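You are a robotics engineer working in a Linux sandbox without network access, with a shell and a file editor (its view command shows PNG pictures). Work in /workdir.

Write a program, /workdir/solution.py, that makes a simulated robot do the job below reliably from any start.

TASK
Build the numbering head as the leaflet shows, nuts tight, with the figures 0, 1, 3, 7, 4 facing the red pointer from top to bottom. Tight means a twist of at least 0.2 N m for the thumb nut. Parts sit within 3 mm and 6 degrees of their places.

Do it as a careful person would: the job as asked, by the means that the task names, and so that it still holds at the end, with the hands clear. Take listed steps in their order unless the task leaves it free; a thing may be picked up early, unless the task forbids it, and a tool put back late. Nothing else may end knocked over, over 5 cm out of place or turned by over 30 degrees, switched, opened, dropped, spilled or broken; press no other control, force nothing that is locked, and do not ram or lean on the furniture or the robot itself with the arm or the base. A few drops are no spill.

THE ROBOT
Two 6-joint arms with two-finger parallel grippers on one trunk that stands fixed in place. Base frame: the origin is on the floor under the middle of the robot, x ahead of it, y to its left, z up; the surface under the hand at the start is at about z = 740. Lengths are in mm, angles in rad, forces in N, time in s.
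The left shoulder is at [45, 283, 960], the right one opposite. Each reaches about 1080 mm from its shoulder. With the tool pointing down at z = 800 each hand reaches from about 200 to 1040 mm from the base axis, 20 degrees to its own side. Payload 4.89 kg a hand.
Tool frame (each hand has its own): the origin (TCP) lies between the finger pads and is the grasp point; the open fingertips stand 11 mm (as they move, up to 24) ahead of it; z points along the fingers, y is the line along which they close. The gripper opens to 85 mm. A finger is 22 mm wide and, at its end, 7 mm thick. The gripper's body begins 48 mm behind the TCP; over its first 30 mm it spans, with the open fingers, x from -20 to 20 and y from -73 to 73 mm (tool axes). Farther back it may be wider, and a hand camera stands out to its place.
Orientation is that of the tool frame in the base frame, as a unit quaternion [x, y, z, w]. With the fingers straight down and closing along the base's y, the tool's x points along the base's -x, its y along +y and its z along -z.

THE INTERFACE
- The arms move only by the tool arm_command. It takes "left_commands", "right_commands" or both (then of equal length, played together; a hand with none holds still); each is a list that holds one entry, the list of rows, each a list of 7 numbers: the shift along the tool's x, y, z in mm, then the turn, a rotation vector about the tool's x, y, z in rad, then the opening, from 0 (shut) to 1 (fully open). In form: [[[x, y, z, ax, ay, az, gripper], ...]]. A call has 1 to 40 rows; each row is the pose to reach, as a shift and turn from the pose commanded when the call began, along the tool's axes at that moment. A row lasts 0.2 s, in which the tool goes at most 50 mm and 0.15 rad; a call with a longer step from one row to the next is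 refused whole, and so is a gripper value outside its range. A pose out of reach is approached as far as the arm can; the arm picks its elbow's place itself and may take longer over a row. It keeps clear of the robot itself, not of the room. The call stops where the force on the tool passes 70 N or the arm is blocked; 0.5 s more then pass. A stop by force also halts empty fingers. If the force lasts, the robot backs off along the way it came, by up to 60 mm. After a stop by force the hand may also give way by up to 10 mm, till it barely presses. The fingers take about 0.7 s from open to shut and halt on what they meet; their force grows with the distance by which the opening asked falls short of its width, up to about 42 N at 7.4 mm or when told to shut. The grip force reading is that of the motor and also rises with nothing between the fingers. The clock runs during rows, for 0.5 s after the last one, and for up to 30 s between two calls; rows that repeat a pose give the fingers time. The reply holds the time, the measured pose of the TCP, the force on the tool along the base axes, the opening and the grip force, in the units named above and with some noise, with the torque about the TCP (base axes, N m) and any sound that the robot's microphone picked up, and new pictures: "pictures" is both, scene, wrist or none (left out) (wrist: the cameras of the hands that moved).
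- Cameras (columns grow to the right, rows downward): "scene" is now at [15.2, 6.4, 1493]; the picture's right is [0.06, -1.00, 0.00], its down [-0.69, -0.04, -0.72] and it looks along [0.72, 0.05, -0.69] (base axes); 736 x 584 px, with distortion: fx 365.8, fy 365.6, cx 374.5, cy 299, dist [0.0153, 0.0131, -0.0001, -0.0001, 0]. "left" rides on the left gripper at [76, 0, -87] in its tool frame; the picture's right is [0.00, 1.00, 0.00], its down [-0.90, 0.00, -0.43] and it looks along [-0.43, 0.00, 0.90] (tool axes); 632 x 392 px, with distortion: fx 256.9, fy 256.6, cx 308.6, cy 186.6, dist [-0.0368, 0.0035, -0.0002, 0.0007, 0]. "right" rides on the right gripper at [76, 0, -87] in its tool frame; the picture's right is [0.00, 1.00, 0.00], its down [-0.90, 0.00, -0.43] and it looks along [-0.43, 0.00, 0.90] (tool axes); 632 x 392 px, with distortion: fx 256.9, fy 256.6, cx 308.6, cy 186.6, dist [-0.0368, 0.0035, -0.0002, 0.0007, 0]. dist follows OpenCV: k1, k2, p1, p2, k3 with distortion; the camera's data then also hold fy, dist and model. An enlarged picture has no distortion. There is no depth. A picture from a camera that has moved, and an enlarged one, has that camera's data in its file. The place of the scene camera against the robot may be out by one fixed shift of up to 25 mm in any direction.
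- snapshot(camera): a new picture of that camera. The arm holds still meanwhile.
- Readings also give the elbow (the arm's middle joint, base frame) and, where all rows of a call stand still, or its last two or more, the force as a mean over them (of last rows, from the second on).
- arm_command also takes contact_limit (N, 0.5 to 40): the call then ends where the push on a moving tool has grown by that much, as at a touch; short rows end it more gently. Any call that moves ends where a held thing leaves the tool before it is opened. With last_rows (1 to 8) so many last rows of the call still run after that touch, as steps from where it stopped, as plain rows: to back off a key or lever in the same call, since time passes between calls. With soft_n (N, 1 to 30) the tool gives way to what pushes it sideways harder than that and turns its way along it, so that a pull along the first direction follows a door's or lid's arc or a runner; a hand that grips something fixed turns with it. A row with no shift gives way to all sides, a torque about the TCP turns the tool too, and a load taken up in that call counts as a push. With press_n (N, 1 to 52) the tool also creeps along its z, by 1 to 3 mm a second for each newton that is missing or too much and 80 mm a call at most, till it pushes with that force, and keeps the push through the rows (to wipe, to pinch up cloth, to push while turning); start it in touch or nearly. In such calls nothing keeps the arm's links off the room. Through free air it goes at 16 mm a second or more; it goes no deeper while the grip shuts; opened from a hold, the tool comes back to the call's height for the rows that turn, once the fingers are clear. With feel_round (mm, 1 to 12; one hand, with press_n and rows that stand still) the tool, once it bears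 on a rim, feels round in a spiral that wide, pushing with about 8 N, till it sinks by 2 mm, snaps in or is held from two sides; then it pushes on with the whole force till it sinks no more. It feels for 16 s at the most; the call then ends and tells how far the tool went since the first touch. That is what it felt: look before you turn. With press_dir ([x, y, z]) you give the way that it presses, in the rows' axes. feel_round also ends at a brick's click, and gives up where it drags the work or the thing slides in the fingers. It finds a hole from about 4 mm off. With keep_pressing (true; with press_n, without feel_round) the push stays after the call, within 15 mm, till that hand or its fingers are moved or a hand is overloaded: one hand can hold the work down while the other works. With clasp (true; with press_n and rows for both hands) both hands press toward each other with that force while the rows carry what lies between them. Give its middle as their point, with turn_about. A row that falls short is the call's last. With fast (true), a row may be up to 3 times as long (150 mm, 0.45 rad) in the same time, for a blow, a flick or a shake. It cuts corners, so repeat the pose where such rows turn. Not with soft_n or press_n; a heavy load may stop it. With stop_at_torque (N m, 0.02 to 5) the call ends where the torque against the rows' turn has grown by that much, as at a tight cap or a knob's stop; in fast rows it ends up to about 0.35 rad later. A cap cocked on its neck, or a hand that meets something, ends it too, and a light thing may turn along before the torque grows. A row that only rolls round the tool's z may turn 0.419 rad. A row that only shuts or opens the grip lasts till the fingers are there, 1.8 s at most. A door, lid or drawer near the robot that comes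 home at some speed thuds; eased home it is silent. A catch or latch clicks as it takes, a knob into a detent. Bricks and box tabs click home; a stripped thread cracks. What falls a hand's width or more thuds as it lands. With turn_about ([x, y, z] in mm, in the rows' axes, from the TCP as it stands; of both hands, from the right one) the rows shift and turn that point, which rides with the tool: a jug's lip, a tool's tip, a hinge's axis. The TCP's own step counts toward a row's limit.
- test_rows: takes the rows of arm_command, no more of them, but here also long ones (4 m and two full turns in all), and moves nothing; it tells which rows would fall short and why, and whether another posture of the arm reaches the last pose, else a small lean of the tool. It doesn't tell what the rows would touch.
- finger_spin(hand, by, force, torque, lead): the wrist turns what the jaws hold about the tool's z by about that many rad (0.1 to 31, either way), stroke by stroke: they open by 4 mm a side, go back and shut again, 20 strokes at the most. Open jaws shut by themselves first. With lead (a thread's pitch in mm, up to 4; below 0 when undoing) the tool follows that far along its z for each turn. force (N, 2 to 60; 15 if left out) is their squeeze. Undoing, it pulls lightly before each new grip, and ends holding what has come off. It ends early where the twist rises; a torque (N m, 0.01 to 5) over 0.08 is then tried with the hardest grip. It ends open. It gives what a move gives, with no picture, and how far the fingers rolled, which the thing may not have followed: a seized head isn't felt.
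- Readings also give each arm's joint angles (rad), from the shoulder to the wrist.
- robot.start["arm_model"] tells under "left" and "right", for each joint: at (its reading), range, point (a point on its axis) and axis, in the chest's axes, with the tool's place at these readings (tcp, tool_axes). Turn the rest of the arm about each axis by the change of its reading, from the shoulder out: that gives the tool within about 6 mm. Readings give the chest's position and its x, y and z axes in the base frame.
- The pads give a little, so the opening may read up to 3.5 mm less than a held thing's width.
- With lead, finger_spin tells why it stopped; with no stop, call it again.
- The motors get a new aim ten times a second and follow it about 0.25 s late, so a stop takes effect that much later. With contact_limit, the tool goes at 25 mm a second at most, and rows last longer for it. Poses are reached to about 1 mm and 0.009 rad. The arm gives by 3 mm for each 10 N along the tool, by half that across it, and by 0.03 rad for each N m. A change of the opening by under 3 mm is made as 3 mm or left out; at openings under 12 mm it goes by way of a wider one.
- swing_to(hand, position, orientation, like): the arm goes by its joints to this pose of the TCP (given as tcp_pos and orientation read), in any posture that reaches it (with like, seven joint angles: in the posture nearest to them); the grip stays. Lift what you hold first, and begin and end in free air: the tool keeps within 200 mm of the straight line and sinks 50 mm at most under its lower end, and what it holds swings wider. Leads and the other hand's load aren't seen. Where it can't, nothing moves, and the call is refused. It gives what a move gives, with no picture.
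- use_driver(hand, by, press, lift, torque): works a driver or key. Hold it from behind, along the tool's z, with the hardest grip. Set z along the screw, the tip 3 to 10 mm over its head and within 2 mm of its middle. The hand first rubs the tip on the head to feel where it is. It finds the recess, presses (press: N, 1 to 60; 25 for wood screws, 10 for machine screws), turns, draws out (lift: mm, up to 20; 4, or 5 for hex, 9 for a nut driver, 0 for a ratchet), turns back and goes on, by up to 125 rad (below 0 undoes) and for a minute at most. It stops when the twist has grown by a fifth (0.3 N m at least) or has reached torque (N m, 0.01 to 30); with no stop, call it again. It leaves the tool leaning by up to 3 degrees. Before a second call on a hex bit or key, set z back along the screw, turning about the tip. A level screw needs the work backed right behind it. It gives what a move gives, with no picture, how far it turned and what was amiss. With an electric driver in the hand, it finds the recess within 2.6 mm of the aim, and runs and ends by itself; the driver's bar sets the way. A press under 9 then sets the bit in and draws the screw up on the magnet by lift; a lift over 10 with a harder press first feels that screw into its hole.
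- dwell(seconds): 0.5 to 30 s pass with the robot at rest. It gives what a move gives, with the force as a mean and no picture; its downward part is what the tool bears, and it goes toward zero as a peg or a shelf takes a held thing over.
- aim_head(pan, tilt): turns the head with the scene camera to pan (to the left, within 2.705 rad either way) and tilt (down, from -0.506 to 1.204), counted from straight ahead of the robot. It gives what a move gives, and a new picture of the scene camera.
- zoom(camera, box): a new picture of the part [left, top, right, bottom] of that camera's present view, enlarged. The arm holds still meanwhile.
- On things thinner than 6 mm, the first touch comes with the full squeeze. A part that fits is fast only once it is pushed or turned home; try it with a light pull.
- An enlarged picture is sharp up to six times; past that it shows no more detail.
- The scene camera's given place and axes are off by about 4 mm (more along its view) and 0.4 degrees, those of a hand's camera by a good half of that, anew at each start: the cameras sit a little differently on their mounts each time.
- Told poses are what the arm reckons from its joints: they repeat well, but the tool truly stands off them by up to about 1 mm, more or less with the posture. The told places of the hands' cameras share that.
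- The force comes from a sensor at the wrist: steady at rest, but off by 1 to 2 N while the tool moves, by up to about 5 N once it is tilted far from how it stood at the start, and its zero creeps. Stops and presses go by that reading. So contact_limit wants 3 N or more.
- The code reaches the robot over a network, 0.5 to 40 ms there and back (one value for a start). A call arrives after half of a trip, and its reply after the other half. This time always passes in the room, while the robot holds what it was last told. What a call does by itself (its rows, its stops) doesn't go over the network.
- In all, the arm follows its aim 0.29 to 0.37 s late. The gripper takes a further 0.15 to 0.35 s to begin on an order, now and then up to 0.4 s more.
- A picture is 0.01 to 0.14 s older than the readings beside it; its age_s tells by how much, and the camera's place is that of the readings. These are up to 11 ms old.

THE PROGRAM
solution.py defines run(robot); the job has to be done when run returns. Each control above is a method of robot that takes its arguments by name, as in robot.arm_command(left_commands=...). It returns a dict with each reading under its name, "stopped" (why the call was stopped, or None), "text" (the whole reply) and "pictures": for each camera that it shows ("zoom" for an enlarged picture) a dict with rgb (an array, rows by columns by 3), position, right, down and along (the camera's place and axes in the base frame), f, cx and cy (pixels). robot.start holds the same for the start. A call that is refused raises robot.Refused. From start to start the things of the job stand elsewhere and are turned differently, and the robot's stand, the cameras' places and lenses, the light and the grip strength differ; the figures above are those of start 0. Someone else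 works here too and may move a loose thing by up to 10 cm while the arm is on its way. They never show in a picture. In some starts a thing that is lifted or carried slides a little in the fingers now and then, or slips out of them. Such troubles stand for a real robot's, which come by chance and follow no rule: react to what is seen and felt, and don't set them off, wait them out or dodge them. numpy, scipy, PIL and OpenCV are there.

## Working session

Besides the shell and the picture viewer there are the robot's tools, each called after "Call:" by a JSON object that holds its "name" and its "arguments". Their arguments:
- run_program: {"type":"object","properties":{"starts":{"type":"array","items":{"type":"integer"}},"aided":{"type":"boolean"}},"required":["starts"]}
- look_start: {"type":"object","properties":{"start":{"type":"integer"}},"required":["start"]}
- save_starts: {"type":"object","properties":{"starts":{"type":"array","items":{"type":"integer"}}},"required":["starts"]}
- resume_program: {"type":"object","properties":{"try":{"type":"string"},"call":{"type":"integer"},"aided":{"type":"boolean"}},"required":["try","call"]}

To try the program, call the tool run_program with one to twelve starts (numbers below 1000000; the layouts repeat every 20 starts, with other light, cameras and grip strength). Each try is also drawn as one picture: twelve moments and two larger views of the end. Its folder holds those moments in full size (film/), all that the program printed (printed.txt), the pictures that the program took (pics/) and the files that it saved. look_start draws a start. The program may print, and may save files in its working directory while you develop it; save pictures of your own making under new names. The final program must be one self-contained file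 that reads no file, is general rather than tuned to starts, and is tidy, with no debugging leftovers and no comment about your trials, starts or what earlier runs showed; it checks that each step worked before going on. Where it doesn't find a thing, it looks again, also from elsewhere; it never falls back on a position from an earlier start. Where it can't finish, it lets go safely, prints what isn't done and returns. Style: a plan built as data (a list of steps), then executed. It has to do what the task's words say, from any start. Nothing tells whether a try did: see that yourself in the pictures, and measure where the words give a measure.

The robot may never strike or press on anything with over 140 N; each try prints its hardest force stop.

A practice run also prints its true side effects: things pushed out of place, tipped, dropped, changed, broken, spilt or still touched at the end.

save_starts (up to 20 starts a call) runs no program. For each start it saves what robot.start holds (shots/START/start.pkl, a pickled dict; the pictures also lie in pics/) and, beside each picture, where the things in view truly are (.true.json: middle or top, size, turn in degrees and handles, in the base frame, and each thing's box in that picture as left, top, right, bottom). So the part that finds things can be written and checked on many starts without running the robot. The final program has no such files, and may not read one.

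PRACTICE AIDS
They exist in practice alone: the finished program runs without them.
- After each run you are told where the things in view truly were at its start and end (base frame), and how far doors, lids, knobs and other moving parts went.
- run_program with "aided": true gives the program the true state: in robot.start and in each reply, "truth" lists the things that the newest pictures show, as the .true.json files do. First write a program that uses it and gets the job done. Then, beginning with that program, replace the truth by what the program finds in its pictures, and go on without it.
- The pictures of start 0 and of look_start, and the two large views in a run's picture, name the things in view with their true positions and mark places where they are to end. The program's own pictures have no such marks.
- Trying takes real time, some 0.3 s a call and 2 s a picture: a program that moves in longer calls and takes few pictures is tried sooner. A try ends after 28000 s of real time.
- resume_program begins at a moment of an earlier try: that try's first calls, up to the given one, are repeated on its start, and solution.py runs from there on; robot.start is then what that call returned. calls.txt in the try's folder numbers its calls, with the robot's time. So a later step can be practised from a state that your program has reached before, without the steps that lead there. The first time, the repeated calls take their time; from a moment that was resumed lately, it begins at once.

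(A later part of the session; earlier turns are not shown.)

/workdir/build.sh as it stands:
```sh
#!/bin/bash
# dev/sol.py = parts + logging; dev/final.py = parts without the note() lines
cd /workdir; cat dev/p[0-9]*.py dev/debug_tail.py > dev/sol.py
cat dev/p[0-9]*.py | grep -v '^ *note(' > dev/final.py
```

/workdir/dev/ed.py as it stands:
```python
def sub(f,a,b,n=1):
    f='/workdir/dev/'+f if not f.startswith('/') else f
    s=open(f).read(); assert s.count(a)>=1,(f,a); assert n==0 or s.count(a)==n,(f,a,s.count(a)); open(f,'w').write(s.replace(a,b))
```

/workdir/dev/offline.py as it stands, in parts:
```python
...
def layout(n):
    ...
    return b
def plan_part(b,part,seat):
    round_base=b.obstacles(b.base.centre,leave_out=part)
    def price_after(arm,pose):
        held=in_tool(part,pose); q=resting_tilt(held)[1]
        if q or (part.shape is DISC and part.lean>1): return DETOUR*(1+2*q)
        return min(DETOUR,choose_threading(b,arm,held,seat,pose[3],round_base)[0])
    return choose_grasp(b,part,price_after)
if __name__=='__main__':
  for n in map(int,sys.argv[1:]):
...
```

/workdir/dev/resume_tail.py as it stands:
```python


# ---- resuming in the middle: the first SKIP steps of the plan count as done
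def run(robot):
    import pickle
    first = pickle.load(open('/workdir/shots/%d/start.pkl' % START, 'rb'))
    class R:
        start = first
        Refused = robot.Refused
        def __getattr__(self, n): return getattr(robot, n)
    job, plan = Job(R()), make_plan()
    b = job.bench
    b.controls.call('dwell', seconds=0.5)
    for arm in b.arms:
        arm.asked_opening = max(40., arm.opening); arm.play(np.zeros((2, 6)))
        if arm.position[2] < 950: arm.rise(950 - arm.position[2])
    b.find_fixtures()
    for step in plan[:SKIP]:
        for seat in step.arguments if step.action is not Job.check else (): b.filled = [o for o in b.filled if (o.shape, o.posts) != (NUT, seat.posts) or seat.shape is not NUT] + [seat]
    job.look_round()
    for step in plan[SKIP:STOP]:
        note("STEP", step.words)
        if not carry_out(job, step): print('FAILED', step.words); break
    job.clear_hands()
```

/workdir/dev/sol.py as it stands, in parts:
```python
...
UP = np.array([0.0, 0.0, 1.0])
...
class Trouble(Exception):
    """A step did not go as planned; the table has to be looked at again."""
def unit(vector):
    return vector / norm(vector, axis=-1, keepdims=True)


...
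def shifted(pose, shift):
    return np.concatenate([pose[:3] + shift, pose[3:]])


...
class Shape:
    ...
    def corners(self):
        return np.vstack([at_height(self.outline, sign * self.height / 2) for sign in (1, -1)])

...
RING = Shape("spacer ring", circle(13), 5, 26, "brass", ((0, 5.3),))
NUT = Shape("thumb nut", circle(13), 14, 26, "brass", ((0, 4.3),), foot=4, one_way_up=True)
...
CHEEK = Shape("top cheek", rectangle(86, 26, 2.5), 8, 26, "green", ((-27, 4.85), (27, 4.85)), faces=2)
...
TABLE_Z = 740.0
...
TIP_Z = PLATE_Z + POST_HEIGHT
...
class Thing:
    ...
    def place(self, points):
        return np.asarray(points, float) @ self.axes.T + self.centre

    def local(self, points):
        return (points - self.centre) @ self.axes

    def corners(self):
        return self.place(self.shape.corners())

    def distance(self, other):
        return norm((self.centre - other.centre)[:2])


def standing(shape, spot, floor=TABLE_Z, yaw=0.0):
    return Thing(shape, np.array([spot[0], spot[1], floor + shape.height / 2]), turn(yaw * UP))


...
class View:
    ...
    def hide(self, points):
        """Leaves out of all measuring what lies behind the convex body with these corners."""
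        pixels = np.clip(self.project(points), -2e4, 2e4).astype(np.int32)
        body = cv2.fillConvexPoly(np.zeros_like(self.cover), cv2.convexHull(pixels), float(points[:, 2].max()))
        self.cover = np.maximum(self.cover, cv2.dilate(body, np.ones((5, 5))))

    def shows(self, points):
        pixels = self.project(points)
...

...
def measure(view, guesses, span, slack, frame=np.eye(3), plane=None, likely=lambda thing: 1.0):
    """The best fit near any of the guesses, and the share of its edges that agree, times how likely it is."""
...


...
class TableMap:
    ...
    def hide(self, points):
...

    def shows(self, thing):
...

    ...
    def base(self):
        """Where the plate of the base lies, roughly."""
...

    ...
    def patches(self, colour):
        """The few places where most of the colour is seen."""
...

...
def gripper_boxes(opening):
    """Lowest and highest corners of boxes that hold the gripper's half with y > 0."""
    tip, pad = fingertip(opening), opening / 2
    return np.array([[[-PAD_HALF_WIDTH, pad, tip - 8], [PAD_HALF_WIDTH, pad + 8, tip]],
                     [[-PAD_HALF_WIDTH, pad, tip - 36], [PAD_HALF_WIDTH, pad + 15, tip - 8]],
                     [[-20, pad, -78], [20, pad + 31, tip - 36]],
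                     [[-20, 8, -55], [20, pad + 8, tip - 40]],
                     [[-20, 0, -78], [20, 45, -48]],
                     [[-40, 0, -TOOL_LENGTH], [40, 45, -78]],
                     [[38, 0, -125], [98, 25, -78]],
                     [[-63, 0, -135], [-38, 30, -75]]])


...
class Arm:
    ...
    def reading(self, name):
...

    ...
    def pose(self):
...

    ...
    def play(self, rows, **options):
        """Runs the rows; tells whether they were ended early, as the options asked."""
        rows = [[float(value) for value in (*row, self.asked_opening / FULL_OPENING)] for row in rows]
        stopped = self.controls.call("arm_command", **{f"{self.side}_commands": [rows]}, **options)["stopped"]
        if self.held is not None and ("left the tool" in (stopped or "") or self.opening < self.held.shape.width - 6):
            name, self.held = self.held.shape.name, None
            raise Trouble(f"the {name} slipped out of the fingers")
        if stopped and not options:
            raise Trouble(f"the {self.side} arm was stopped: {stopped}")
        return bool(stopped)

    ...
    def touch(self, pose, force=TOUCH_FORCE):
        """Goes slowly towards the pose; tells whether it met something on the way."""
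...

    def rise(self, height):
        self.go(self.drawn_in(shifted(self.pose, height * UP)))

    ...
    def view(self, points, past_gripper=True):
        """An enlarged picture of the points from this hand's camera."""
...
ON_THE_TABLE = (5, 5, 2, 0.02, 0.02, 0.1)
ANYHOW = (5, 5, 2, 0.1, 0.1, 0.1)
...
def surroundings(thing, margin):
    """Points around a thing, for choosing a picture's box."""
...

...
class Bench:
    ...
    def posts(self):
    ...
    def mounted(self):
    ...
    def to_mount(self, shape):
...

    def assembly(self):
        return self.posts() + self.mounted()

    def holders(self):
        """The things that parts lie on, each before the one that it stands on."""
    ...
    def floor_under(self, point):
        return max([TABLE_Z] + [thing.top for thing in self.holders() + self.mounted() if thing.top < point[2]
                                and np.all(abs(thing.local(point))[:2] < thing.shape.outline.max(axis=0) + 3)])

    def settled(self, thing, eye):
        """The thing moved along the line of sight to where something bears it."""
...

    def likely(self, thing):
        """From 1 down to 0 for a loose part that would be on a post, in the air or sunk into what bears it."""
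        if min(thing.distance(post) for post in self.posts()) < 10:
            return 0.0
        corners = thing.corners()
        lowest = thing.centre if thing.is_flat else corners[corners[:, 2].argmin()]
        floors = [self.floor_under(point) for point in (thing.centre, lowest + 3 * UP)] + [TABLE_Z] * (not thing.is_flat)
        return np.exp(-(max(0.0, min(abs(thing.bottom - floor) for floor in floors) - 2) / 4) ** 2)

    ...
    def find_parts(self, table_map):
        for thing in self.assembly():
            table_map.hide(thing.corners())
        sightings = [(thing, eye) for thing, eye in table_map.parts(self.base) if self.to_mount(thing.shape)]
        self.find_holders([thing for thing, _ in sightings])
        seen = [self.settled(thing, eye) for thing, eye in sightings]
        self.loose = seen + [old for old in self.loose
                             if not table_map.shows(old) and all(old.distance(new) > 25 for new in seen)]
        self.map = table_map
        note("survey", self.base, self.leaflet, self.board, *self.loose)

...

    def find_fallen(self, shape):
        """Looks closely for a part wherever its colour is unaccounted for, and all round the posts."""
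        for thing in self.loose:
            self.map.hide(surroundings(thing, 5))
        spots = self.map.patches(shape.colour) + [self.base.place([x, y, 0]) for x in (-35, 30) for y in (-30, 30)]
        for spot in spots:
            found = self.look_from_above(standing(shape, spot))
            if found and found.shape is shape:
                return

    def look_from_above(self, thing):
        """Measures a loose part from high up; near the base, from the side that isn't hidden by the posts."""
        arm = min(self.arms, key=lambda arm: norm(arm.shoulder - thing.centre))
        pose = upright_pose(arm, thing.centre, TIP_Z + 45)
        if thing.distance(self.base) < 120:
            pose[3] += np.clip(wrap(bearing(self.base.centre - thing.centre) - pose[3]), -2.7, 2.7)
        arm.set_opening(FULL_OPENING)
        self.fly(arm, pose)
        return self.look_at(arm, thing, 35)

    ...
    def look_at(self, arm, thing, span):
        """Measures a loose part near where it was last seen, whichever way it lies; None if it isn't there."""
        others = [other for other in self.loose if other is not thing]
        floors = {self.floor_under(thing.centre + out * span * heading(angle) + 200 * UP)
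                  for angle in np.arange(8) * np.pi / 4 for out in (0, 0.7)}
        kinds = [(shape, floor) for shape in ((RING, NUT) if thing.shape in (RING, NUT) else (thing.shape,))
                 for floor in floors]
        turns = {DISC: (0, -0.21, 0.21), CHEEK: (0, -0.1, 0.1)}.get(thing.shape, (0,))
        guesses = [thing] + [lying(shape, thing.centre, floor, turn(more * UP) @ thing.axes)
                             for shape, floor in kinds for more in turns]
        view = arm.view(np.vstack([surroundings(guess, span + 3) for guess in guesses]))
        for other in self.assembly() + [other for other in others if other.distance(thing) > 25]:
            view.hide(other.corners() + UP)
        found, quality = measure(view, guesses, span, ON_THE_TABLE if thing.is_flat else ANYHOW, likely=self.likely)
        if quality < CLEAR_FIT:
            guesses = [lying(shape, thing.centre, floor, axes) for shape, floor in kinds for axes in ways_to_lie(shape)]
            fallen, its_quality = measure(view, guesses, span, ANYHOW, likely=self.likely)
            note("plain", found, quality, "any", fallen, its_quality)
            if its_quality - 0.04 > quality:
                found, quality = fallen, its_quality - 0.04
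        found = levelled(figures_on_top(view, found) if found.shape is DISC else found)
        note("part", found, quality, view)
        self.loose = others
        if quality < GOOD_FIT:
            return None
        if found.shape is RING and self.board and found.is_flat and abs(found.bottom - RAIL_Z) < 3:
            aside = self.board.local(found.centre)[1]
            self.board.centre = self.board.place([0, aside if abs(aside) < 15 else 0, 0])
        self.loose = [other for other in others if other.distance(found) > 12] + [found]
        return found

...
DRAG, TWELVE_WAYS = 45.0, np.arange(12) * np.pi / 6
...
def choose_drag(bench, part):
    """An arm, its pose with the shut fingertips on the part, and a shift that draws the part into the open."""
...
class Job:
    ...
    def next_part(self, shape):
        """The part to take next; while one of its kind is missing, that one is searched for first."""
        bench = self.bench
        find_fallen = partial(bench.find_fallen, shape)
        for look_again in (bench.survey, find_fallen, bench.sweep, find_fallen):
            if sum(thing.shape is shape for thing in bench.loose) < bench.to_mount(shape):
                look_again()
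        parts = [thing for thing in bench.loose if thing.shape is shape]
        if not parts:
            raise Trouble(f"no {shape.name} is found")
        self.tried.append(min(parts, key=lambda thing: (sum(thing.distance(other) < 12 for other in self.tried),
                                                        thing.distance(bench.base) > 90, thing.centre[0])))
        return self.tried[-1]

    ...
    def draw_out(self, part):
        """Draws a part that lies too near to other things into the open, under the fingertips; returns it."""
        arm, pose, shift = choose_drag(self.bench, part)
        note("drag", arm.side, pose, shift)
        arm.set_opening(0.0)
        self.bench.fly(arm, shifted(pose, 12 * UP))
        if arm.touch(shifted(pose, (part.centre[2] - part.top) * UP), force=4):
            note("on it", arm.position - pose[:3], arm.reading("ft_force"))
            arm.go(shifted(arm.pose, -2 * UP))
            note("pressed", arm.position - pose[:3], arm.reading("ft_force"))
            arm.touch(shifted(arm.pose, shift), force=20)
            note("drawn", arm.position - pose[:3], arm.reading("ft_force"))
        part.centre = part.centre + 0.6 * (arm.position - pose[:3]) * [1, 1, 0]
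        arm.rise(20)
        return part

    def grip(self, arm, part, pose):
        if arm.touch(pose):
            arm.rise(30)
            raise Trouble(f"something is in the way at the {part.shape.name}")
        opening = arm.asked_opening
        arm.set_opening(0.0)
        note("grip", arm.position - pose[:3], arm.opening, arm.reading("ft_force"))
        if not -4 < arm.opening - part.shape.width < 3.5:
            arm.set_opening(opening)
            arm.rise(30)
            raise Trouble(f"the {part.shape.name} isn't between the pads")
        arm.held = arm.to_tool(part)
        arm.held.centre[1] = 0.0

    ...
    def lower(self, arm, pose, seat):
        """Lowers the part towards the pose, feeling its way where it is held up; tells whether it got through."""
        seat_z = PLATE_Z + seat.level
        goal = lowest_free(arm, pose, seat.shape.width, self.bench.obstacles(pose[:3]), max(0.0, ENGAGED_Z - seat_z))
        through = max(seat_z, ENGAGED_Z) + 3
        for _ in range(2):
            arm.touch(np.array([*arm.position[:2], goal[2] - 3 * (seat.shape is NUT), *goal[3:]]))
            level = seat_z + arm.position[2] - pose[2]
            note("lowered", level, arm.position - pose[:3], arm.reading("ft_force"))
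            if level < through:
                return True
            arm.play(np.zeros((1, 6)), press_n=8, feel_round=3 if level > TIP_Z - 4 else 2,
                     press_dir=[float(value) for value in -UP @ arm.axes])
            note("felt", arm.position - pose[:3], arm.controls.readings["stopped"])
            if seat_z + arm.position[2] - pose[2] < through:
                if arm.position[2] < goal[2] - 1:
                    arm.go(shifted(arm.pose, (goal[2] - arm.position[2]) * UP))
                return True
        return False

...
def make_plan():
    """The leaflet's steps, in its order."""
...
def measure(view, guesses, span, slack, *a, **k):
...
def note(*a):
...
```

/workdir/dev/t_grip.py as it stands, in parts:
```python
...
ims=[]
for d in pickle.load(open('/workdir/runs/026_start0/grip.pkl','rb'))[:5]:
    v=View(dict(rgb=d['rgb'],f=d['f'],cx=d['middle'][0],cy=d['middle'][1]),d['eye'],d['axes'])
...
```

Call:
{"name": "run_program", "arguments": {"starts": [0]}}

```text
start 0: the program ran to its end; ended at 81 s after 34 calls; force stops 0; side effects: none; picture: runs/027_start0/film.png
truly, at the start (base frame, mm): numbering head base middle [748.0, -120.0, 805.0], turned -82.0 degrees; spacer ring middle [819.0, -249.0, 758.0], turned -87.0 degrees; figure disc middle [658.0, 210.0, 746.0], turned 67.0 degrees; spacer ring middle [879.0, -246.0, 758.0], turned -87.0 degrees; figure disc middle [772.0, 165.0, 746.0], turned 72.0 degrees; spacer ring middle [939.0, -243.0, 758.0], turned -87.0 degrees; figure disc middle [659.0, 300.0, 746.0], turned -170.0 degrees; spacer ring middle [999.0, -239.0, 758.0], turned -87.0 degrees; figure disc middle [718.0, 32.0, 746.0], turned -57.0 degrees; spacer ring middle [1059.0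, -236.0, 758.0], turned -87.0 degrees; figure disc middle [699.0, 493.0, 746.0], turned -139.0 degrees; distance sleeve middle [863.0, -26.0, 795.0], turned -98.0 degrees; top cheek middle [638.0, 104.0, 744.0], turned 155.0 degrees; thumb nut middle [654.0, -322.0, 747.0], turned -171.0 degrees; thumb nut middle [703.0, -353.0, 747.0], turned -111.0 degrees; spacer board middle [939.0, -243.0, 748.0], turned -87.0 degrees
truly, at the end (base frame, mm): numbering head base middle [748.0, -120.0, 805.0], turned -82.0 degrees; spacer ring middle [819.0, -249.0, 758.0], turned -87.0 degrees; figure disc middle [658.0, 210.0, 746.0], turned 67.0 degrees; spacer ring middle [879.0, -246.0, 758.0], turned -87.0 degrees; figure disc middle [772.0, 165.0, 746.0], turned 72.0 degrees; spacer ring middle [939.0, -243.0, 758.0], turned -87.0 degrees; figure disc middle [659.0, 300.0, 746.0], turned -170.0 degrees; spacer ring middle [999.0, -239.0, 758.0], turned -87.0 degrees; figure disc middle [718.0, 32.0, 746.0], turned -57.0 degrees; spacer ring middle [1059.0, -236.0, 758.0], turned -87.0 degrees; figure disc middle [699.0, 493.0, 746.0], turned -139.0 degrees; distance sleeve middle [863.0, -26.0, 795.0], turned -98.0 degrees; top cheek middle [638.0, 104.0, 744.0], turned 155.0 degrees; thumb nut middle [654.0, -322.0, 747.0], turned -171.0 degrees; thumb nut middle [703.0, -353.0, 747.0], turned -111.0 degrees; peg stand middle [863.0, -26.0, 755.0], turned -98.0 degrees
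```

```bash
cd /workdir/dev && sed -i 's/026_start0/027_start0/' t_grip.py && python3 t_grip.py
```

```text
[-1.    0.    0.04] 0.0
[-1.    0.    0.04] 26.0
[-1.    0.    0.04] 46.8
[-1.    0.    0.04] 64.7
[-1.    0.    0.04] 84.8
```

View /tmp/a.png

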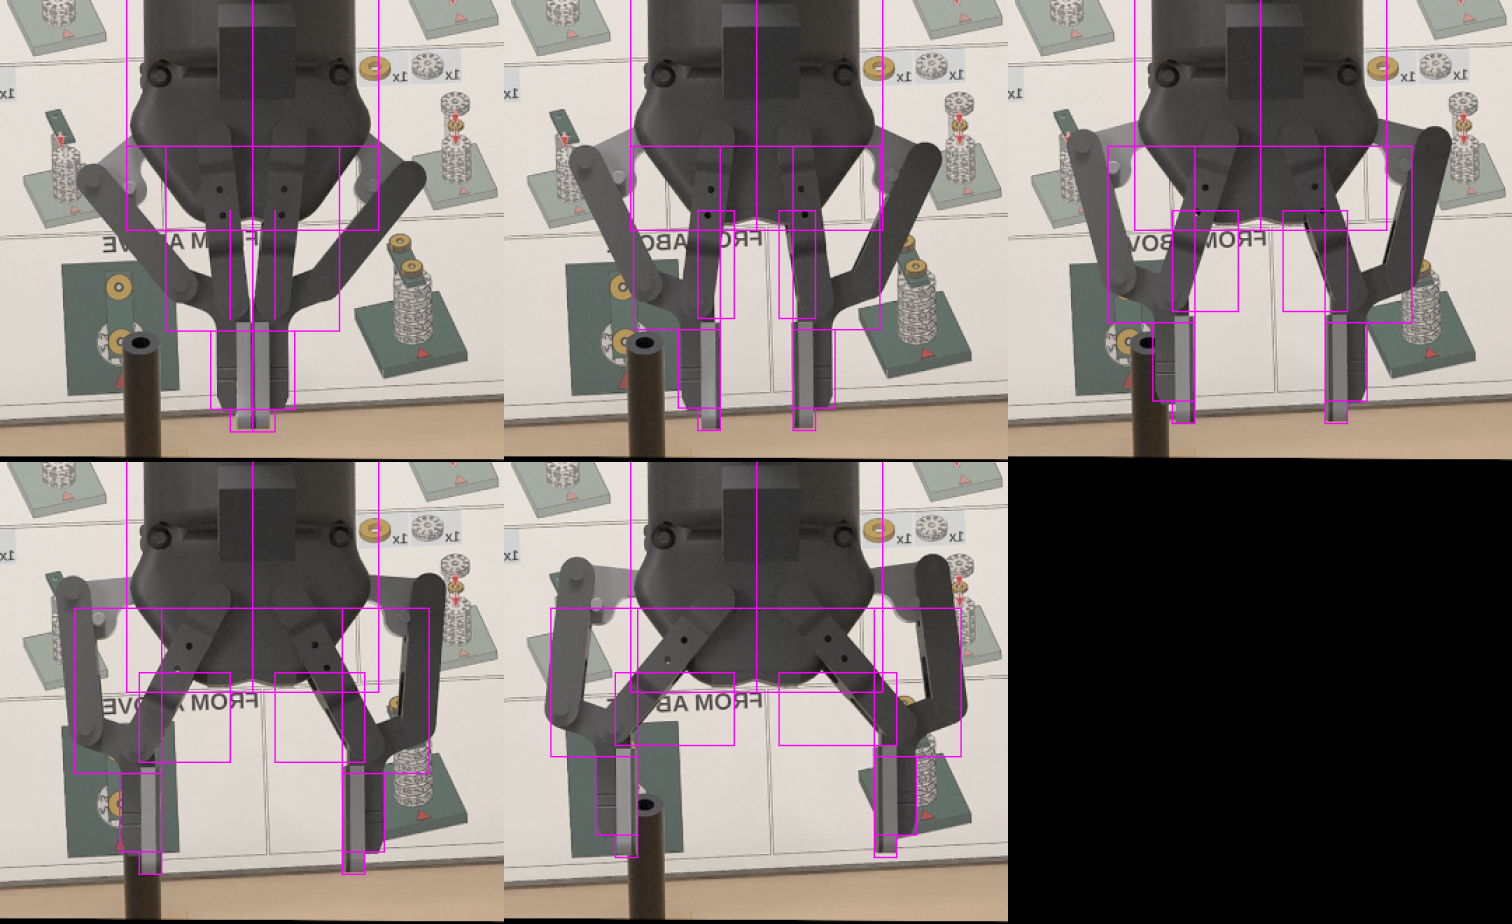

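```bash
cd /workdir && cat dev/mc.py | head -60; cp dev/sol.py /tmp/sol_before.py; cat > /tmp/e3.py <<'EOF'
import sys; sys.path.insert(0,'/workdir/dev')
from ed import sub
sub('p6_arm.py','''                     [[-20, 0, -78], [20, 45, -48]],
''','''                     [[-15, pad, -48], [15, pad / 2 + 49, -30]],
                     [[-20, 0, -97], [20, 69, -48]],
''')
sub('p7_bench.py','''        return max([TABLE_Z] + [thing.top for thing in self.holders() + self.mounted() if thing.top < point[2]
                                and np.all(abs(thing.local(point))[:2] < thing.shape.outline.max(axis=0) + 3)])
''','''        under = [thing for thing in self.holders() + self.mounted() + self.loose
                 if np.all(abs(thing.local(point))[:2] < thing.shape.outline.max(axis=0) + 3)]
        return max([TABLE_Z] + [thing.top for thing in under if thing.top < point[2]])
''')
sub('p7_bench.py','''    def likely(self, thing):
        """From 1 down to 0 for a loose part that would be on a post, in the air or sunk into what bears it."""
        if min(thing.distance(post) for post in self.posts()) < 10:
            return 0.0
''','''    def likely(self, eye, thing):
        """From 1 down to 0 for a loose part that would be on a post, in the air or sunk into what bears it.

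        A ring seen edge-on doesn't count either, since any straight rim looks like that.
        """
        edge_on = thing.shape is RING and abs(unit(thing.local(eye))[2]) < 0.2
        if edge_on or min(thing.distance(post) for post in self.posts()) < 10:
            return 0.0
''')
sub('p7_bench.py','''        seen = [self.settled(thing, eye) for thing, eye in sightings]
        self.loose = seen + [old for old in self.loose
                             if not table_map.shows(old) and all(old.distance(new) > 25 for new in seen)]
''','''        hidden, self.loose = [thing for thing in self.loose if not table_map.shows(thing)], []
        seen = [self.settled(thing, eye) for thing, eye in sightings]
        self.loose = seen + [old for old in hidden if all(old.distance(new) > 25 for new in seen)]
''')
sub('p7_bench.py','''        for thing in self.loose:
            self.map.hide(surroundings(thing, 5))
''','''        for thing in self.loose:
            if thing.shape.colour == shape.colour:
                self.map.hide(surroundings(thing, 5))
''')
sub('p7_bench.py','''        others = [other for other in self.loose if other is not thing]
        floors =''','''        self.loose = [other for other in self.loose if other is not thing]
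        floors =''')
sub('p7_bench.py','''[other for other in others if other.distance(thing) > 25]:
            view.hide(other.corners() + UP)
        found, quality = measure(view, guesses, span, ON_THE_TABLE if thing.is_flat else ANYHOW, likely=self.likely)
''','''[other for other in self.loose if other.distance(thing) > 25]:
            view.hide(other.corners() + UP)
        likely = partial(self.likely, view.eye)
        found, quality = measure(view, guesses, span, ON_THE_TABLE if thing.is_flat else ANYHOW, likely=likely)
''')
sub('p7_bench.py','measure(view, guesses, span, ANYHOW, likely=self.likely)','measure(view, guesses, span, ANYHOW, likely=likely)')
sub('p7_bench.py','''        self.loose = others
''','')
sub('p7_bench.py','[other for other in others if other.distance(found) > 12]','[other for other in self.loose if other.distance(found) > 12]')
EOF
python3 /tmp/e3.py && ./build.sh
```

```text
"""Moves the next part at random, as a disturbance would, and sees whether it can still be taken."""
from offline import *
rng=np.random.default_rng(int(sys.argv[1])); N=F=I=0
for n in map(int,sys.argv[2:]):
    b=layout(n); out=[]
    for step in make_plan():
        if step.action is not Job.mount: continue
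        s=step.arguments[0]
        P=[t for t in b.loose if t.shape is s.shape]
        if not P: b.filled.append(s); continue
        part=min(P,key=lambda t:(t.distance(b.base)>90,t.centre[0]))
        try: g=plan_part(b,part,s); out.append('%s%.0f%s'%(g.arm.side[0].upper(),np.degrees(g.pose[4]),'' if g.direct else '*'))
        except Trouble as t: out.append('NONE(%s)'%s.shape.name)
        b.loose.remove(part); others=np.vstack(b.obstacles()); others=others[others[:,2]<790]
        for k in range({CHEEK:5,SLEEVE:2,NUT:3}.get(s.shape,1)):
            for _ in range(50):
                p=standing(s.shape,part.centre+rng.uniform(30,100)*heading(rng.uniform(0,7)),yaw=rng.uniform(0,7))
                cell=tuple(np.round((p.centre-GRID[0,0])[:2]/CELL).astype(int))
                if s.shape.gap_to(p.local(others)*[1,1,0])>6 and b.table[cell] and p.centre[0]<b.leaflet.centre[0]-70+1e3*(abs(p.centre[1]-b.leaflet.centre[1])>215): break
            else: continue
            b.loose.append(p); N+=1
            try: I+=not plan_part(b,p,s).direct
            except Trouble: F+=1; print('   layout',n,'no grasp',desc(p),'gap',round(s.shape.gap_to(p.local(others)*[1,1,0])),'base',b.base.centre[:2],flush=True)
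            b.loose.remove(p)
        b.filled.append(s)
    print(n,[round(a.bound) for a in b.arms],b.leaflet.centre[:2].round(),' '.join(out),'|',N,F,I,flush=True)
```

```bash
cd /workdir/dev && cat offline.py | head -40; sed -i 's/^def plan_part(\(.*\)):/def plan_part0(\1):/' offline.py && python3 - <<'EOF'
s=open('/workdir/dev/offline.py').read()
if 'def plan_part(' not in s:
    i=s.index("if __name__") if "if __name__" in s else len(s)
    s=s[:i]+"def plan_part(*a):\n    g=plan_part0(*a)\n    if g is None: raise Trouble('none')\n    return g\n"+s[i:]
open('/workdir/dev/offline.py','w').write(s)
EOF
(timeout 560 python3 mc.py 1 0 1 2 3 4 5 6 7 8 9 > /tmp/m1.txt 2>&1 &) ; timeout 560 python3 mc.py 2 10 11 12 13 14 15 16 17 18 19 > /tmp/m2.txt 2>&1; sleep 15; cat /tmp/m1.txt /tmp/m2.txt
```

```text
"""Plans every step on all layouts from the truth; prints grasps that are indirect or missing."""
import sys; sys.path.insert(0,'/workdir/dev')
from dbg import *
KIND={'spacer ring':RING,'figure disc':DISC,'thumb nut':NUT,'distance sleeve':SLEEVE,'top cheek':CHEEK}
def truth(n):
    seen={}
    for m in [k for k in (n,n+20,n+40,n+1000) if glob.glob('/workdir/shots/%d'%k)]:
        for f in glob.glob('/workdir/shots/%d/pics/*.true.json'%m):
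            for t in json.load(open(f))['things']: seen[(t['name'],round(t['centre'][0]/10),round(t['centre'][1]/10))]=t
    return list(seen.values())
def layout(n):
    b=Bench(FakeRobot(n)); T=truth(n)
    for t in T:
        c=np.array(t['centre']); yaw=np.radians(t['yaw']-90)
        if t['name'] in KIND:
            sh=KIND[t['name']]
            if any(norm(o.centre-c)<12 for o in b.loose): continue
            b.loose.append(standing(sh,c,{RING:RAIL_Z,SLEEVE:750}.get(sh,740),yaw))
        elif 'base' in t['name']: b.base=standing(BASE,c,yaw=yaw)
    b.find_holders(b.loose)
    c=load('/workdir/shots/%d/pics/000_scene.png'%n)
    D=[t for t in json.load(open('/workdir/shots/%d/pics/000_scene.true.json'%n))['things']]
    from scipy.optimize import least_squares
    e=least_squares(lambda e:np.concatenate([proj(c,np.array(t['centre'])-e)-[(t['box'][0]+t['box'][2])/2,(t['box'][1]+t['box'][3])/2] for t in D if 'box' in t and t['name'] in('figure disc','thumb nut','spacer ring')]+[e*0.03]),np.zeros(3),loss='soft_l1').x
    c['rgb']=cv2.undistort(c['rgb'],np.array([[c['f'],0,c['cx']],[0,c['f'],c['cy']],[0,0,1]]),np.array(c['dist']))
    m=TableMap([[View(c,c['position']+e)]]); b.table=m.table
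    try: b.leaflet=m.leaflet()
    except Trouble: print('no leaflet'); b.leaflet=Thing(LEAFLET,np.array([1500,0,872.]))
    for a in b.arms: a.bound=np.max(a.sign*GRID[b.table][:,1])-WALL_GAP
    return b
def plan_part(b,part,seat):
    round_base=b.obstacles(b.base.centre,leave_out=part)
    def price_after(arm,pose):
        held=in_tool(part,pose); q=resting_tilt(held)[1]
        if q or (part.shape is DISC and part.lean>1): return DETOUR*(1+2*q)
        return min(DETOUR,choose_threading(b,arm,held,seat,pose[3],round_base)[0])
    return choose_grasp(b,part,price_after)
if __name__=='__main__':
  for n in map(int,sys.argv[1:]):
    b=layout(n); out=[]
   layout 0 no grasp spacer ring c=[1131.93 -269.82  742.5 ] yaw=113.05 axis=[0. 0.] gap 25 base [ 748. -120.]
0 [630, 522] [1007.   61.] R0 L36 R0 L-9 R0 L0 R18 L0 R27 L0 R0 L0 R0 R0 | 23 1 0
   layout 1 no grasp thumb nut c=[1111.48 -268.67  747.  ] yaw=9.07 axis=[0. 0.] gap 109 base [850. -42.]
1 [572, 568] [1043.   46.] R0 L36 R0 L9 R0 L9 R0 L9 R0 L-9 R9 R0 R18 R18 | 46 2 0
2 [520, 626] [997. -67.] R0 L36 R0 L-9 R0 L-9 R0 L9 R0 L-18 R0 R0 R0 R0 | 69 2 0
3 [672, 472] [1071.  194.] L9 L-9 R27 L-9 R27 L9 R27 L9 R27 L9* R18 L0 L0 R27 | 92 2 0
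4 [634, 522] [1061.   77.] R0 L-36 R0 L0 R0 L0 R9 L0 R18 L0 R0 R0 R0 R0 | 115 2 0
   layout 5 no grasp thumb nut c=[1075.39 -303.29  747.  ] yaw=98.15 axis=[0. 0.] gap 90 base [ 748. -114.]
5 [520, 624] [1005.  -76.] R0 L-36 R0 L-9 R0 R-9 R0 L9 R0 L0 R0 R0 R9 R36 | 138 3 0
6 [622, 522] [1021.   32.] R0 L-36 R0 L9 R0 L9 R0 L-9 R0 L18* R0 L0 R0 R0 | 161 3 1
7 [676, 470] [1005.  136.] R9 L36 R9 L-9 R9 L9 R9 L0 R18 L0 L9 L0 L9 R9 | 184 3 1
8 [618, 520] [1015.   54.] R0 L36 R0 L-9 R0 L9 R9 L0 R36 L0 R9 L0 R9 R0 | 207 3 1
9 [720, 420] [1027.  126.] R0 L36 R0 L-9 R0 L-9 R9 L0 R36 L0 R0 R0 R0 R9 | 230 3 1
   layout 10 no grasp spacer ring c=[1043.33 -112.98  742.5 ] yaw=28.15 axis=[0. 0.] gap 19 base [733.  27.]
   layout 10 no grasp thumb nut c=[1123.93 -296.48  747.  ] yaw=-43.45 axis=[0. 0.] gap 129 base [733.  27.]
10 [668, 470] [1067.  119.] R0 L36 R0 L9 R0 L-9 R0 L0 R18 L0 R9 L0 R0 R18 | 23 2 0
11 [676, 468] [1065.  120.] R0 L-36 R0 L9 R0 L-9 R9 L0 R18 L0 L18 R0 R0 R18 | 46 2 0
   layout 12 no grasp thumb nut c=[1125.53 -144.23  747.  ] yaw=17.95 axis=[0. 0.] gap 146 base [789.  65.]
12 [670, 472] [1023.  138.] R0 L9 R0 L-9 R0 L0 R0 L0 R0 L0 L0 L0 R9 R36 | 69 3 0
   layout 13 no grasp thumb nut c=[1128.63 -131.76  747.  ] yaw=-84.49 axis=[0. 0.] gap 91 base [817.  73.]
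13 [628, 518] [1063.   91.] R9 L36 R9 L9 R9 L-9 R9 L0 R9 L0 R0 R0 R0 R45 | 92 4 0
   layout 14 no grasp spacer ring c=[ 998.67 -191.2   742.5 ] yaw=-86.01 axis=[0. 0.] gap 10 base [741.  33.]
14 [726, 424] [1023.  144.] R0 L36 R0 L9 R9 L-9 R27 L0 R36 L0 L9 R0 L0 L9 | 115 5 0
15 [520, 620] [1019.  -76.] R0 L-36 R0 L-9 R0 L0 R0 L0 R9 R0 R0 R0 R0 R36 | 138 5 0
16 [574, 566] [1013.  -12.] R0 L36 R0 L9 R0 L0 R0 L0 R0 L0 R9 R0 R0 R36 | 161 5 0
   layout 17 no grasp top cheek c=[ 780.72 -467.87  744.  ] yaw=7.45 axis=[0. 0.] gap 156 base [816.  16.]
17 [618, 520] [1019.   89.] R0 L-36 R0 L-9 R0 L-9 R0 L0 R9 L0 R9 R0 R0 R0 | 184 6 0
   layout 18 no grasp top cheek c=[ 870.81 -166.02  744.  ] yaw=-87.80 axis=[0. 0.] gap 9 base [ 782. -159.]
18 [520, 624] [1069.  -46.] R0 L36 R0 L-9 R0 L-9 R0 R9 R0 L27 R0 R9 R0 R0 | 207 7 0
   layout 19 no grasp spacer ring c=[ 978.46 -219.15  742.5 ] yaw=-6.02 axis=[0. 0.] gap 12 base [738. -29.]
   layout 19 no grasp top cheek c=[ 990.66 -512.72  744.  ] yaw=-84.07 axis=[0. 0.] gap 139 base [738. -29.]
19 [572, 568] [999.  -4.] R0 L-36 R0 L-9 R0 R-9 R0 L0 R9 L0 R0 R0 R0 R0 | 230 9 0
```

```bash
cd /workdir/dev && cat > t_drag.py <<'EOF'
from offline import *
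import time
cases=[(0,RING,1131.93,-269.82,0),(1,NUT,1111.48,-268.67,0),(5,NUT,1075.39,-303.29,0),(10,RING,1043.33,-112.98,0),(10,NUT,1123.93,-296.48,0),(12,NUT,1125.53,-144.23,0),(13,NUT,1128.63,-131.76,0),(14,RING,998.67,-191.2,0),(17,CHEEK,780.72,-467.87,7.45),(18,CHEEK,870.81,-166.02,-87.8),(19,RING,978.46,-219.15,0),(19,CHEEK,990.66,-512.72,-84)]
for n,sh,x,y,yaw in cases:
    b=layout(n); seats=[s.arguments[0] for s in make_plan() if s.action is Job.mount]
    k=[i for i,s in enumerate(seats) if s.shape is sh][-1]; seat=seats[k]; b.filled=seats[:k]
    b.loose=[t for t in b.loose if t.shape is not sh and b.to_mount(t.shape)]
    p=standing(sh,[x,y],yaw=np.radians(yaw)); b.loose.append(p); out=[]
    for _ in range(3):
        if plan_part0(b,p,seat): out.append('OK'); break
        t=time.time()
        try: a,pose,shift=choose_drag(b,p)
        except Trouble as e: out.append('NO DRAG'); break
        out.append('%s %s %s %.1fs'%(a.side,pose.round(2),shift.round(),time.time()-t)); p.centre=p.centre+shift
    print(n,sh.name,out)
EOF
python3 t_drag.py
```

```text
0 spacer ring ['NO DRAG']
1 thumb nut ['OK']
5 thumb nut ['NO DRAG']
10 spacer ring ['right [1035.57 -123.46  768.54   -2.62   -0.9 ] [ 23. -39.   0.] 0.1s', 'OK']
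10 thumb nut ['right [1106.77 -296.48  777.54    0.      0.9 ] [-45.   0.   0.] 0.1s', 'OK']
12 thumb nut ['NO DRAG']
13 thumb nut ['NO DRAG']
14 spacer ring ['OK']
17 top cheek ['right [ 775.25 -467.41  774.4     2.09   -0.45] [-45.   0.   0.] 0.1s', 'right [ 730.25 -467.41  774.4     2.09   -0.45] [-45.   0.   0.] 0.1s', 'right [ 685.25 -467.41  774.4     2.09   -0.45] [-45.   0.   0.] 0.1s']
18 top cheek ['left [ 870.81 -148.86  771.54    1.57   -0.9 ] [ 0. 45.  0.] 1.0s', 'OK']
19 spacer ring ['right [ 969.88 -234.01  768.54   -2.09   -0.9 ] [-23. -39.   0.] 0.5s', 'OK']
19 top cheek ['right [ 985.19 -512.26  774.4     2.09   -0.45] [-45.   0.   0.] 0.1s', 'OK']
```

```bash
cd /workdir && (cat dev/sol.py; echo "START=7; SKIP=2; STOP=3; ATTEMPTS=3"; cat dev/resume_tail.py) > solution.py
```

```text
(no output)
```

Call:
{"name": "resume_program", "arguments": {"try": "021_start7", "call": 50}}

```text
start 7: the program ran to its end; ended at 369 s after 107 calls; force stops 0; side effects: none; picture: runs/028_start7/film.png
truly, at the start (base frame, mm): numbering head base middle [821.0, 110.0, 805.0], turned -21.0 degrees; spacer ring middle [774.0, -212.0, 758.0], turned -84.0 degrees; figure disc middle [742.0, 400.0, 746.0], turned 162.0 degrees; spacer ring middle [833.0, -206.0, 758.0], turned -84.0 degrees; figure disc middle [874.0, 404.0, 746.0], turned -93.0 degrees; spacer ring middle [893.0, -200.0, 758.0], turned -84.0 degrees; figure disc middle [812.0, 523.0, 746.0], turned -117.0 degrees; spacer ring middle [953.0, -194.0, 758.0], turned -84.0 degrees; figure disc middle [854.0, 261.0, 746.0], turned -42.0 degrees; spacer ring middle [1012.0, -188.0, 758.0], turned -84.0 degrees; figure disc middle [668.0, 149.0, 746.0], turned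 152.0 degrees; distance sleeve middle [874.0, -13.0, 795.0], turned -89.0 degrees; top cheek middle [786.0, -33.0, 744.0], turned 61.0 degrees; thumb nut middle [890.0, -342.0, 747.0], turned 27.0 degrees; thumb nut middle [805.0, -122.0, 747.0], turned 5.0 degrees; spacer board middle [893.0, -200.0, 748.0], turned -84.0 degrees
truly, at the end (base frame, mm): numbering head base middle [821.0, 110.0, 805.0], turned -21.0 degrees; spacer ring middle [800.0, -61.0, 748.0], turned -61.0 degrees; figure disc middle [742.0, 400.0, 746.0], turned 162.0 degrees; spacer ring middle [816.0, 97.0, 760.0], turned -99.0 degrees; figure disc middle [874.0, 404.0, 746.0], turned -93.0 degrees; spacer ring middle [893.0, -200.0, 758.0], turned -84.0 degrees; figure disc middle [812.0, 523.0, 746.0], turned -117.0 degrees; spacer ring middle [953.0, -194.0, 758.0], turned -84.0 degrees; figure disc middle [854.0, 261.0, 746.0], turned -42.0 degrees; spacer ring middle [1012.0, -188.0, 758.0], turned -84.0 degrees; figure disc middle [668.0, 149.0, 746.0], turned 152.0 degrees; distance sleeve middle [874.0, -13.0, 795.0], turned -89.0 degrees; top cheek middle [786.0, -33.0, 744.0], turned 61.0 degrees; thumb nut middle [890.0, -342.0, 747.0], turned 27.0 degrees; thumb nut middle [805.0, -122.0, 747.0], turned 5.0 degrees
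```

```bash
cd /workdir && cut -c1-200 runs/028_start7/log.txt | sed -n '14,60p'
```

```text
35 t189 STEP put on the ring under figure 4
39 t189 base base[820.8  108.99 748.98] y-110.5 a[-0.2 -0.4] 0.76
39 t189 survey base[820.8  108.99 748.98] y-110.5 a[-0.2 -0.4] leaflet[1002.75  138.34  872.16] y2.9 a[-50.8  -2.5] board[ 920.51 -198.04  744.  ] y5.5 a[0. 0.] disc[666.59 149.26 746.5 ] y-7.4 a[0. 0
42 t206 plain ring[798.56 178.88 742.38] y0.0 a[ 0. -0.] 0.13 any ring[839.93 145.27 771.48] y40.0 a[43.9 36.8] 0.00
42 t206 part ring[798.56 178.88 742.38] y0.0 a[0. 0.] 0.13
44 t214 plain ring[879.16 145.23 742.41] y-0.0 a[ 0. -0.] 0.17 any ring[879.27  95.15 771.27] y159.6 a[-53.4  20.1] 0.00
44 t214 part ring[879.16 145.23 742.41] y-0.0 a[0. 0.] 0.17
47 t226 plain ring[812.35  54.84 742.35] y-0.4 a[0.  0.1] 0.23 any nut[788.27  56.53 771.08] y-75.0 a[ 9.6 56.5] 0.30
47 t226 part nut[788.27  56.53 771.08] y-75.0 a[ 9.6 56.5] 0.26
49 t234 plain ring[845.64  42.02 741.86] y0.0 a[-0.   0.1] 0.18 any ring[862.99  47.35 771.45] y148.1 a[-46.   28.1] 0.00
49 t234 part ring[845.64  42.02 741.86] y0.0 a[0. 0.] 0.18
74 t277 survey base[820.8  108.99 748.98] y-110.5 a[-0.2 -0.4] leaflet[1002.75  138.34  872.16] y2.9 a[-50.8  -2.5] board[ 920.51 -198.04  744.  ] y5.5 a[0. 0.] disc[666.5  148.92 746.5 ] y24.0 a[0. 0
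77 t295 plain ring[794.73 177.17 760.93] y0.0 a[-0.  0.] 0.15 any ring[839.24 145.   771.47] y40.7 a[44.6 35.9] 0.00
77 t295 part ring[794.73 177.17 760.93] y0.0 a[0. 0.] 0.15
79 t303 plain ring[883.71 143.1  742.59] y0.0 a[-0.   0.2] 0.15 any ring[878.99  95.06 771.71] y159.6 a[ 53.4 -20.1] 0.00
79 t303 part ring[883.71 143.1  742.59] y0.0 a[0. 0.] 0.15
82 t314 plain ring[812.24  55.29 742.05] y-0.4 a[-0.1 -0.2] 0.21 any nut[788.39  56.62 771.32] y-125.4 a[ 8.8 56.6] 0.27
82 t314 part nut[788.39  56.62 771.32] y-125.4 a[ 8.8 56.6] 0.23
84 t322 plain ring[844.79  42.79 741.72] y-0.0 a[-0.2 -0.2] 0.20 any ring[859.04  44.7  771.51] y160.3 a[-53.1  21.5] 0.00
84 t322 part ring[844.79  42.79 741.72] y-0.0 a[0. 0.] 0.20
84 t322 grasp right [ 833.55 -206.31  776.34    0.1     0.16] 44 True
89 t341 part ring[ 833.46 -206.16  758.49] y5.9 a[0. 0.] 0.90
89 t341 grasp right [ 834.08 -206.1   776.33    0.1     0.16] 44 True
91 t343 part ring[ 833.52 -206.31  758.37] y6.1 a[0. 0.] 0.88
91 t343 grasp right [ 834.24 -206.23  776.23    0.11    0.16] 44 True
93 t347 grip [-0.24 -0.37  0.67] 26.00 [-0.5, -0.9, 0.5]
96 t353 base base[820.56 109.55 749.43] y-110.7 a[ 0.1 -0.1] 0.84
97 t353 held ring[ 2.95 -0.02 18.29] y179.8 a[-8.9  0. ] 0.80 ring[ 3.36  0.   18.23] y179.9 a[-9. -0.]
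99 t355 over [ -0.47  -0.12 116.88]
100 t358 lowered 834.08 [ 0.23  0.18 76.08] [-0.5, -0.5, 0.6]
103 t361 base base[820.7  109.18 749.25] y-110.6 a[ 0.1 -0. ] 0.87
104 t361 seat ring[815.86  96.44 761.  ] y-110.4 a[-0.3 -0.1] 0.74 ring[816.02  96.01 760.5 ] y-110.6 a[0. 0.]
```

```bash
cd /workdir && grep " survey " runs/028_start7/log.txt | while read l; do echo "$l" | grep -o -E '(ring|nut)\[[^]]*\]' | tr '\n' ' '; echo; done
```

```text
ring[ 890.33 -200.97  758.5 ] ring[1010.88 -189.37  758.5 ] ring[ 950.51 -195.15  758.5 ] ring[ 830.13 -206.71  758.5 ] nut[ 803.12 -122.31  747.  ] nut[ 886.9  -342.65  747.  ] nut[792.13 -62.45 747.  ] 
ring[ 890.34 -200.96  758.5 ] ring[ 830.14 -206.69  758.5 ] ring[1010.89 -189.43  758.5 ] ring[ 950.53 -195.16  758.5 ] nut[ 803.14 -122.3   747.  ] nut[ 886.86 -342.78  747.  ] nut[792.29 -62.34 747.  ] 
ring[ 832.94 -206.36  758.5 ] nut[ 946.05 -190.56  763.  ] nut[ 888.45 -201.9   763.  ] ring[1010.31 -188.47  758.5 ] nut[796.65 -62.21 747.  ] nut[ 889.6  -342.83  747.  ] nut[ 803.5  -121.69  747.  ] 
```

```bash
cd /workdir && cat > /tmp/e4.py <<'EOF'
import sys; sys.path.insert(0,'/workdir/dev')
from ed import sub
s=open('/workdir/dev/p7_bench.py').read()
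a=s.index('    def find_fallen'); b=s.index('    def look_from_above')
s=s[:a]+'''    def find_fallen(self, shape):
        """Looks closely for a part: among look-alikes, where its colour is unaccounted for, and round the posts."""
        alike = [thing for thing in self.loose if thing.shape.colour == shape.colour]
        for thing in alike:
            self.map.hide(surroundings(thing, 5))
        spots = self.map.patches(shape.colour) + [self.base.place([x, y, 0]) for x in (-35, 30) for y in (-30, 30)]
        mistaken = [thing for thing in alike if self.missing(thing.shape) < 0]
        for thing in mistaken + [standing(shape, spot) for spot in spots]:
            if self.missing(shape) > 0:
                self.look_from_above(thing)

'''+s[b:]
open('/workdir/dev/p7_bench.py','w').write(s)
sub('p7_bench.py','''    def assembly(self):''','''    def missing(self, shape):
        return self.to_mount(shape) - sum(thing.shape is shape for thing in self.loose)

    def assembly(self):''')
sub('p9_job.py','if sum(thing.shape is shape for thing in bench.loose) < bench.to_mount(shape):','if bench.missing(shape) > 0:')
EOF
python3 /tmp/e4.py && ./build.sh && (cat dev/sol.py; echo "START=7; SKIP=2; STOP=3; ATTEMPTS=3"; cat dev/resume_tail.py) > solution.py
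```

```text
(no output)
```

Call:
{"name": "resume_program", "arguments": {"try": "021_start7", "call": 50}}

```text
start 7: the program ran to its end; ended at 278 s after 77 calls; force stops 0; side effects: none; picture: runs/029_start7/film.png
truly, at the start (base frame, mm): numbering head base middle [821.0, 110.0, 805.0], turned -21.0 degrees; spacer ring middle [774.0, -212.0, 758.0], turned -84.0 degrees; figure disc middle [742.0, 400.0, 746.0], turned 162.0 degrees; spacer ring middle [833.0, -206.0, 758.0], turned -84.0 degrees; figure disc middle [874.0, 404.0, 746.0], turned -93.0 degrees; spacer ring middle [893.0, -200.0, 758.0], turned -84.0 degrees; figure disc middle [812.0, 523.0, 746.0], turned -117.0 degrees; spacer ring middle [953.0, -194.0, 758.0], turned -84.0 degrees; figure disc middle [854.0, 261.0, 746.0], turned -42.0 degrees; spacer ring middle [1012.0, -188.0, 758.0], turned -84.0 degrees; figure disc middle [668.0, 149.0, 746.0], turned 152.0 degrees; distance sleeve middle [874.0, -13.0, 795.0], turned -89.0 degrees; top cheek middle [786.0, -33.0, 744.0], turned 61.0 degrees; thumb nut middle [890.0, -342.0, 747.0], turned 27.0 degrees; thumb nut middle [805.0, -122.0, 747.0], turned 5.0 degrees; spacer board middle [893.0, -200.0, 748.0], turned -84.0 degrees
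truly, at the end (base frame, mm): numbering head base middle [821.0, 110.0, 805.0], turned -21.0 degrees; spacer ring middle [816.0, 97.0, 760.0], turned 61.0 degrees; figure disc middle [742.0, 400.0, 746.0], turned 162.0 degrees; spacer ring middle [833.0, -206.0, 758.0], turned -84.0 degrees; figure disc middle [874.0, 404.0, 746.0], turned -93.0 degrees; spacer ring middle [893.0, -200.0, 758.0], turned -84.0 degrees; figure disc middle [812.0, 523.0, 746.0], turned -117.0 degrees; spacer ring middle [953.0, -194.0, 758.0], turned -84.0 degrees; figure disc middle [854.0, 261.0, 746.0], turned -42.0 degrees; spacer ring middle [1012.0, -188.0, 758.0], turned -84.0 degrees; figure disc middle [668.0, 149.0, 746.0], turned 152.0 degrees; distance sleeve middle [874.0, -13.0, 795.0], turned -89.0 degrees; top cheek middle [786.0, -33.0, 744.0], turned 62.0 degrees; thumb nut middle [890.0, -342.0, 747.0], turned 27.0 degrees; thumb nut middle [805.0, -122.0, 747.0], turned 5.0 degrees
```

```bash
cd /workdir && cut -c1-200 runs/029_start7/log.txt | sed -n '17,60p'
```

```text
42 t205 part nut[ 890.91 -342.71  745.02] y0.6 a[0. 0.] 0.88
44 t208 part nut[ 805.53 -121.75  745.38] y0.6 a[0. 0.] 0.88
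46 t210 plain nut[798.18 -61.8  745.8 ] y-0.5 a[-0.6 -0. ] 0.49 any ring[799.66 -61.41 747.68] y-102.8 a[-12.3 -22.5] 0.92
46 t210 part ring[799.66 -61.41 747.68] y-102.8 a[-12.3 -22.5] 0.88
48 t220 part ring[799.93 -61.55 747.59] y-102.9 a[-12.9 -22.3] 0.93
48 t220 drag right [795.43 -64.15 779.67   2.62   0.  ] [-38.97 -22.5    0.  ]
51 t230 stopped arm_command stopped in row 2 (right hand): the force on the tool changed by as muc
51 t230 on it [-0.63  0.15 -5.47] [-0.1, -0.8, 0.9]
52 t231 pressed [-0.63  0.15 -5.57] [-0.9, -1.0, 4.3]
53 t234 drawn [-39.33 -22.35  -7.27] [0.3, -0.2, 0.1]
57 t241 part ring[798.8  -62.59 746.98] y-103.0 a[-11.8 -20.9] 0.92
57 t241 grasp right [794.87 -69.56 768.51   1.06   0.  ] 44 True
60 t246 part ring[798.95 -62.72 747.62] y-102.6 a[-12.7 -23.3] 0.92
60 t246 grasp right [795.1  -69.74 769.14   1.07   0.  ] 44 True
62 t249 grip [-0.5   0.74  0.06] 25.20 [-0.4, -0.8, 0.4]
66 t258 base base[821.12 109.14 749.21] y-110.8 a[-0.1  0. ] 0.94
67 t258 held ring[-8.53  0.07 22.91] y-16.6 a[29.1 -0.1] 0.75 ring[-7.62  0.   21.58] y-16.2 a[26.6 -0.1]
69 t260 over [ -0.08  -0.2  116.83]
70 t266 lowered 762.23 [0.42 0.4  4.23] [-0.9, -1.1, 1.2]
73 t269 base base[821.12 108.9  748.98] y-110.8 a[-0.1  0.1] 0.92
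74 t269 seat ring[816.26  95.94 761.22] y-110.8 a[ 0.3 -0.1] 0.76 ring[815.89  96.11 760.5 ] y-110.8 a[0. 0.]
```

```bash
cd /workdir && cat > /tmp/e5.py <<'EOF'
import sys; sys.path.insert(0,'/workdir/dev')
from ed import sub
s=open('/workdir/dev/p9_job.py').read()
a=s.index('        if arm.touch(shifted(pose, (part.centre[2] - part.top)'); b=s.index('    def grip(')
s=s[:a]+'''        arm.touch(pose)
        arm.press(np.outer(np.linspace(-0.25, 1, 26).clip(0), shift), 5, contact_limit=25)
        note("drawn", arm.position - pose[:3], arm.reading("ft_force"))
        part.centre = part.centre + 0.7 * (arm.position - pose[:3]) * [1, 1, 0]
        arm.rise(25)
        return part

'''+s[b:]
open('/workdir/dev/p9_job.py','w').write(s)
sub('p9_job.py','''            arm.play(np.zeros((1, 6)), press_n=8, feel_round=3 if level > TIP_Z - 4 else 2,
                     press_dir=[float(value) for value in -UP @ arm.axes])
''','''            arm.press(np.zeros((1, 3)), 8, feel_round=3 if level > TIP_Z - 4 else 2)
''')
sub('p6_arm.py','''    def rise(self, height):''','''    def press(self, shifts, force, **options):
        """Goes through the shifts while bearing straight down with that force."""
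        self.play(np.pad(shifts @ self.axes, [(0, 0), (0, 3)]), press_n=force, press_dir=(-UP @ self.axes).tolist(),
                  **options)

    def rise(self, height):''')
sub('p6_arm.py','''        if stopped and not options:''','''        if stopped and not options:''')
EOF
python3 /tmp/e5.py && ./build.sh && (cat dev/sol.py; echo "START=7; SKIP=2; STOP=3; ATTEMPTS=3"; cat dev/resume_tail.py) > solution.py
```

```text
(no output)
```

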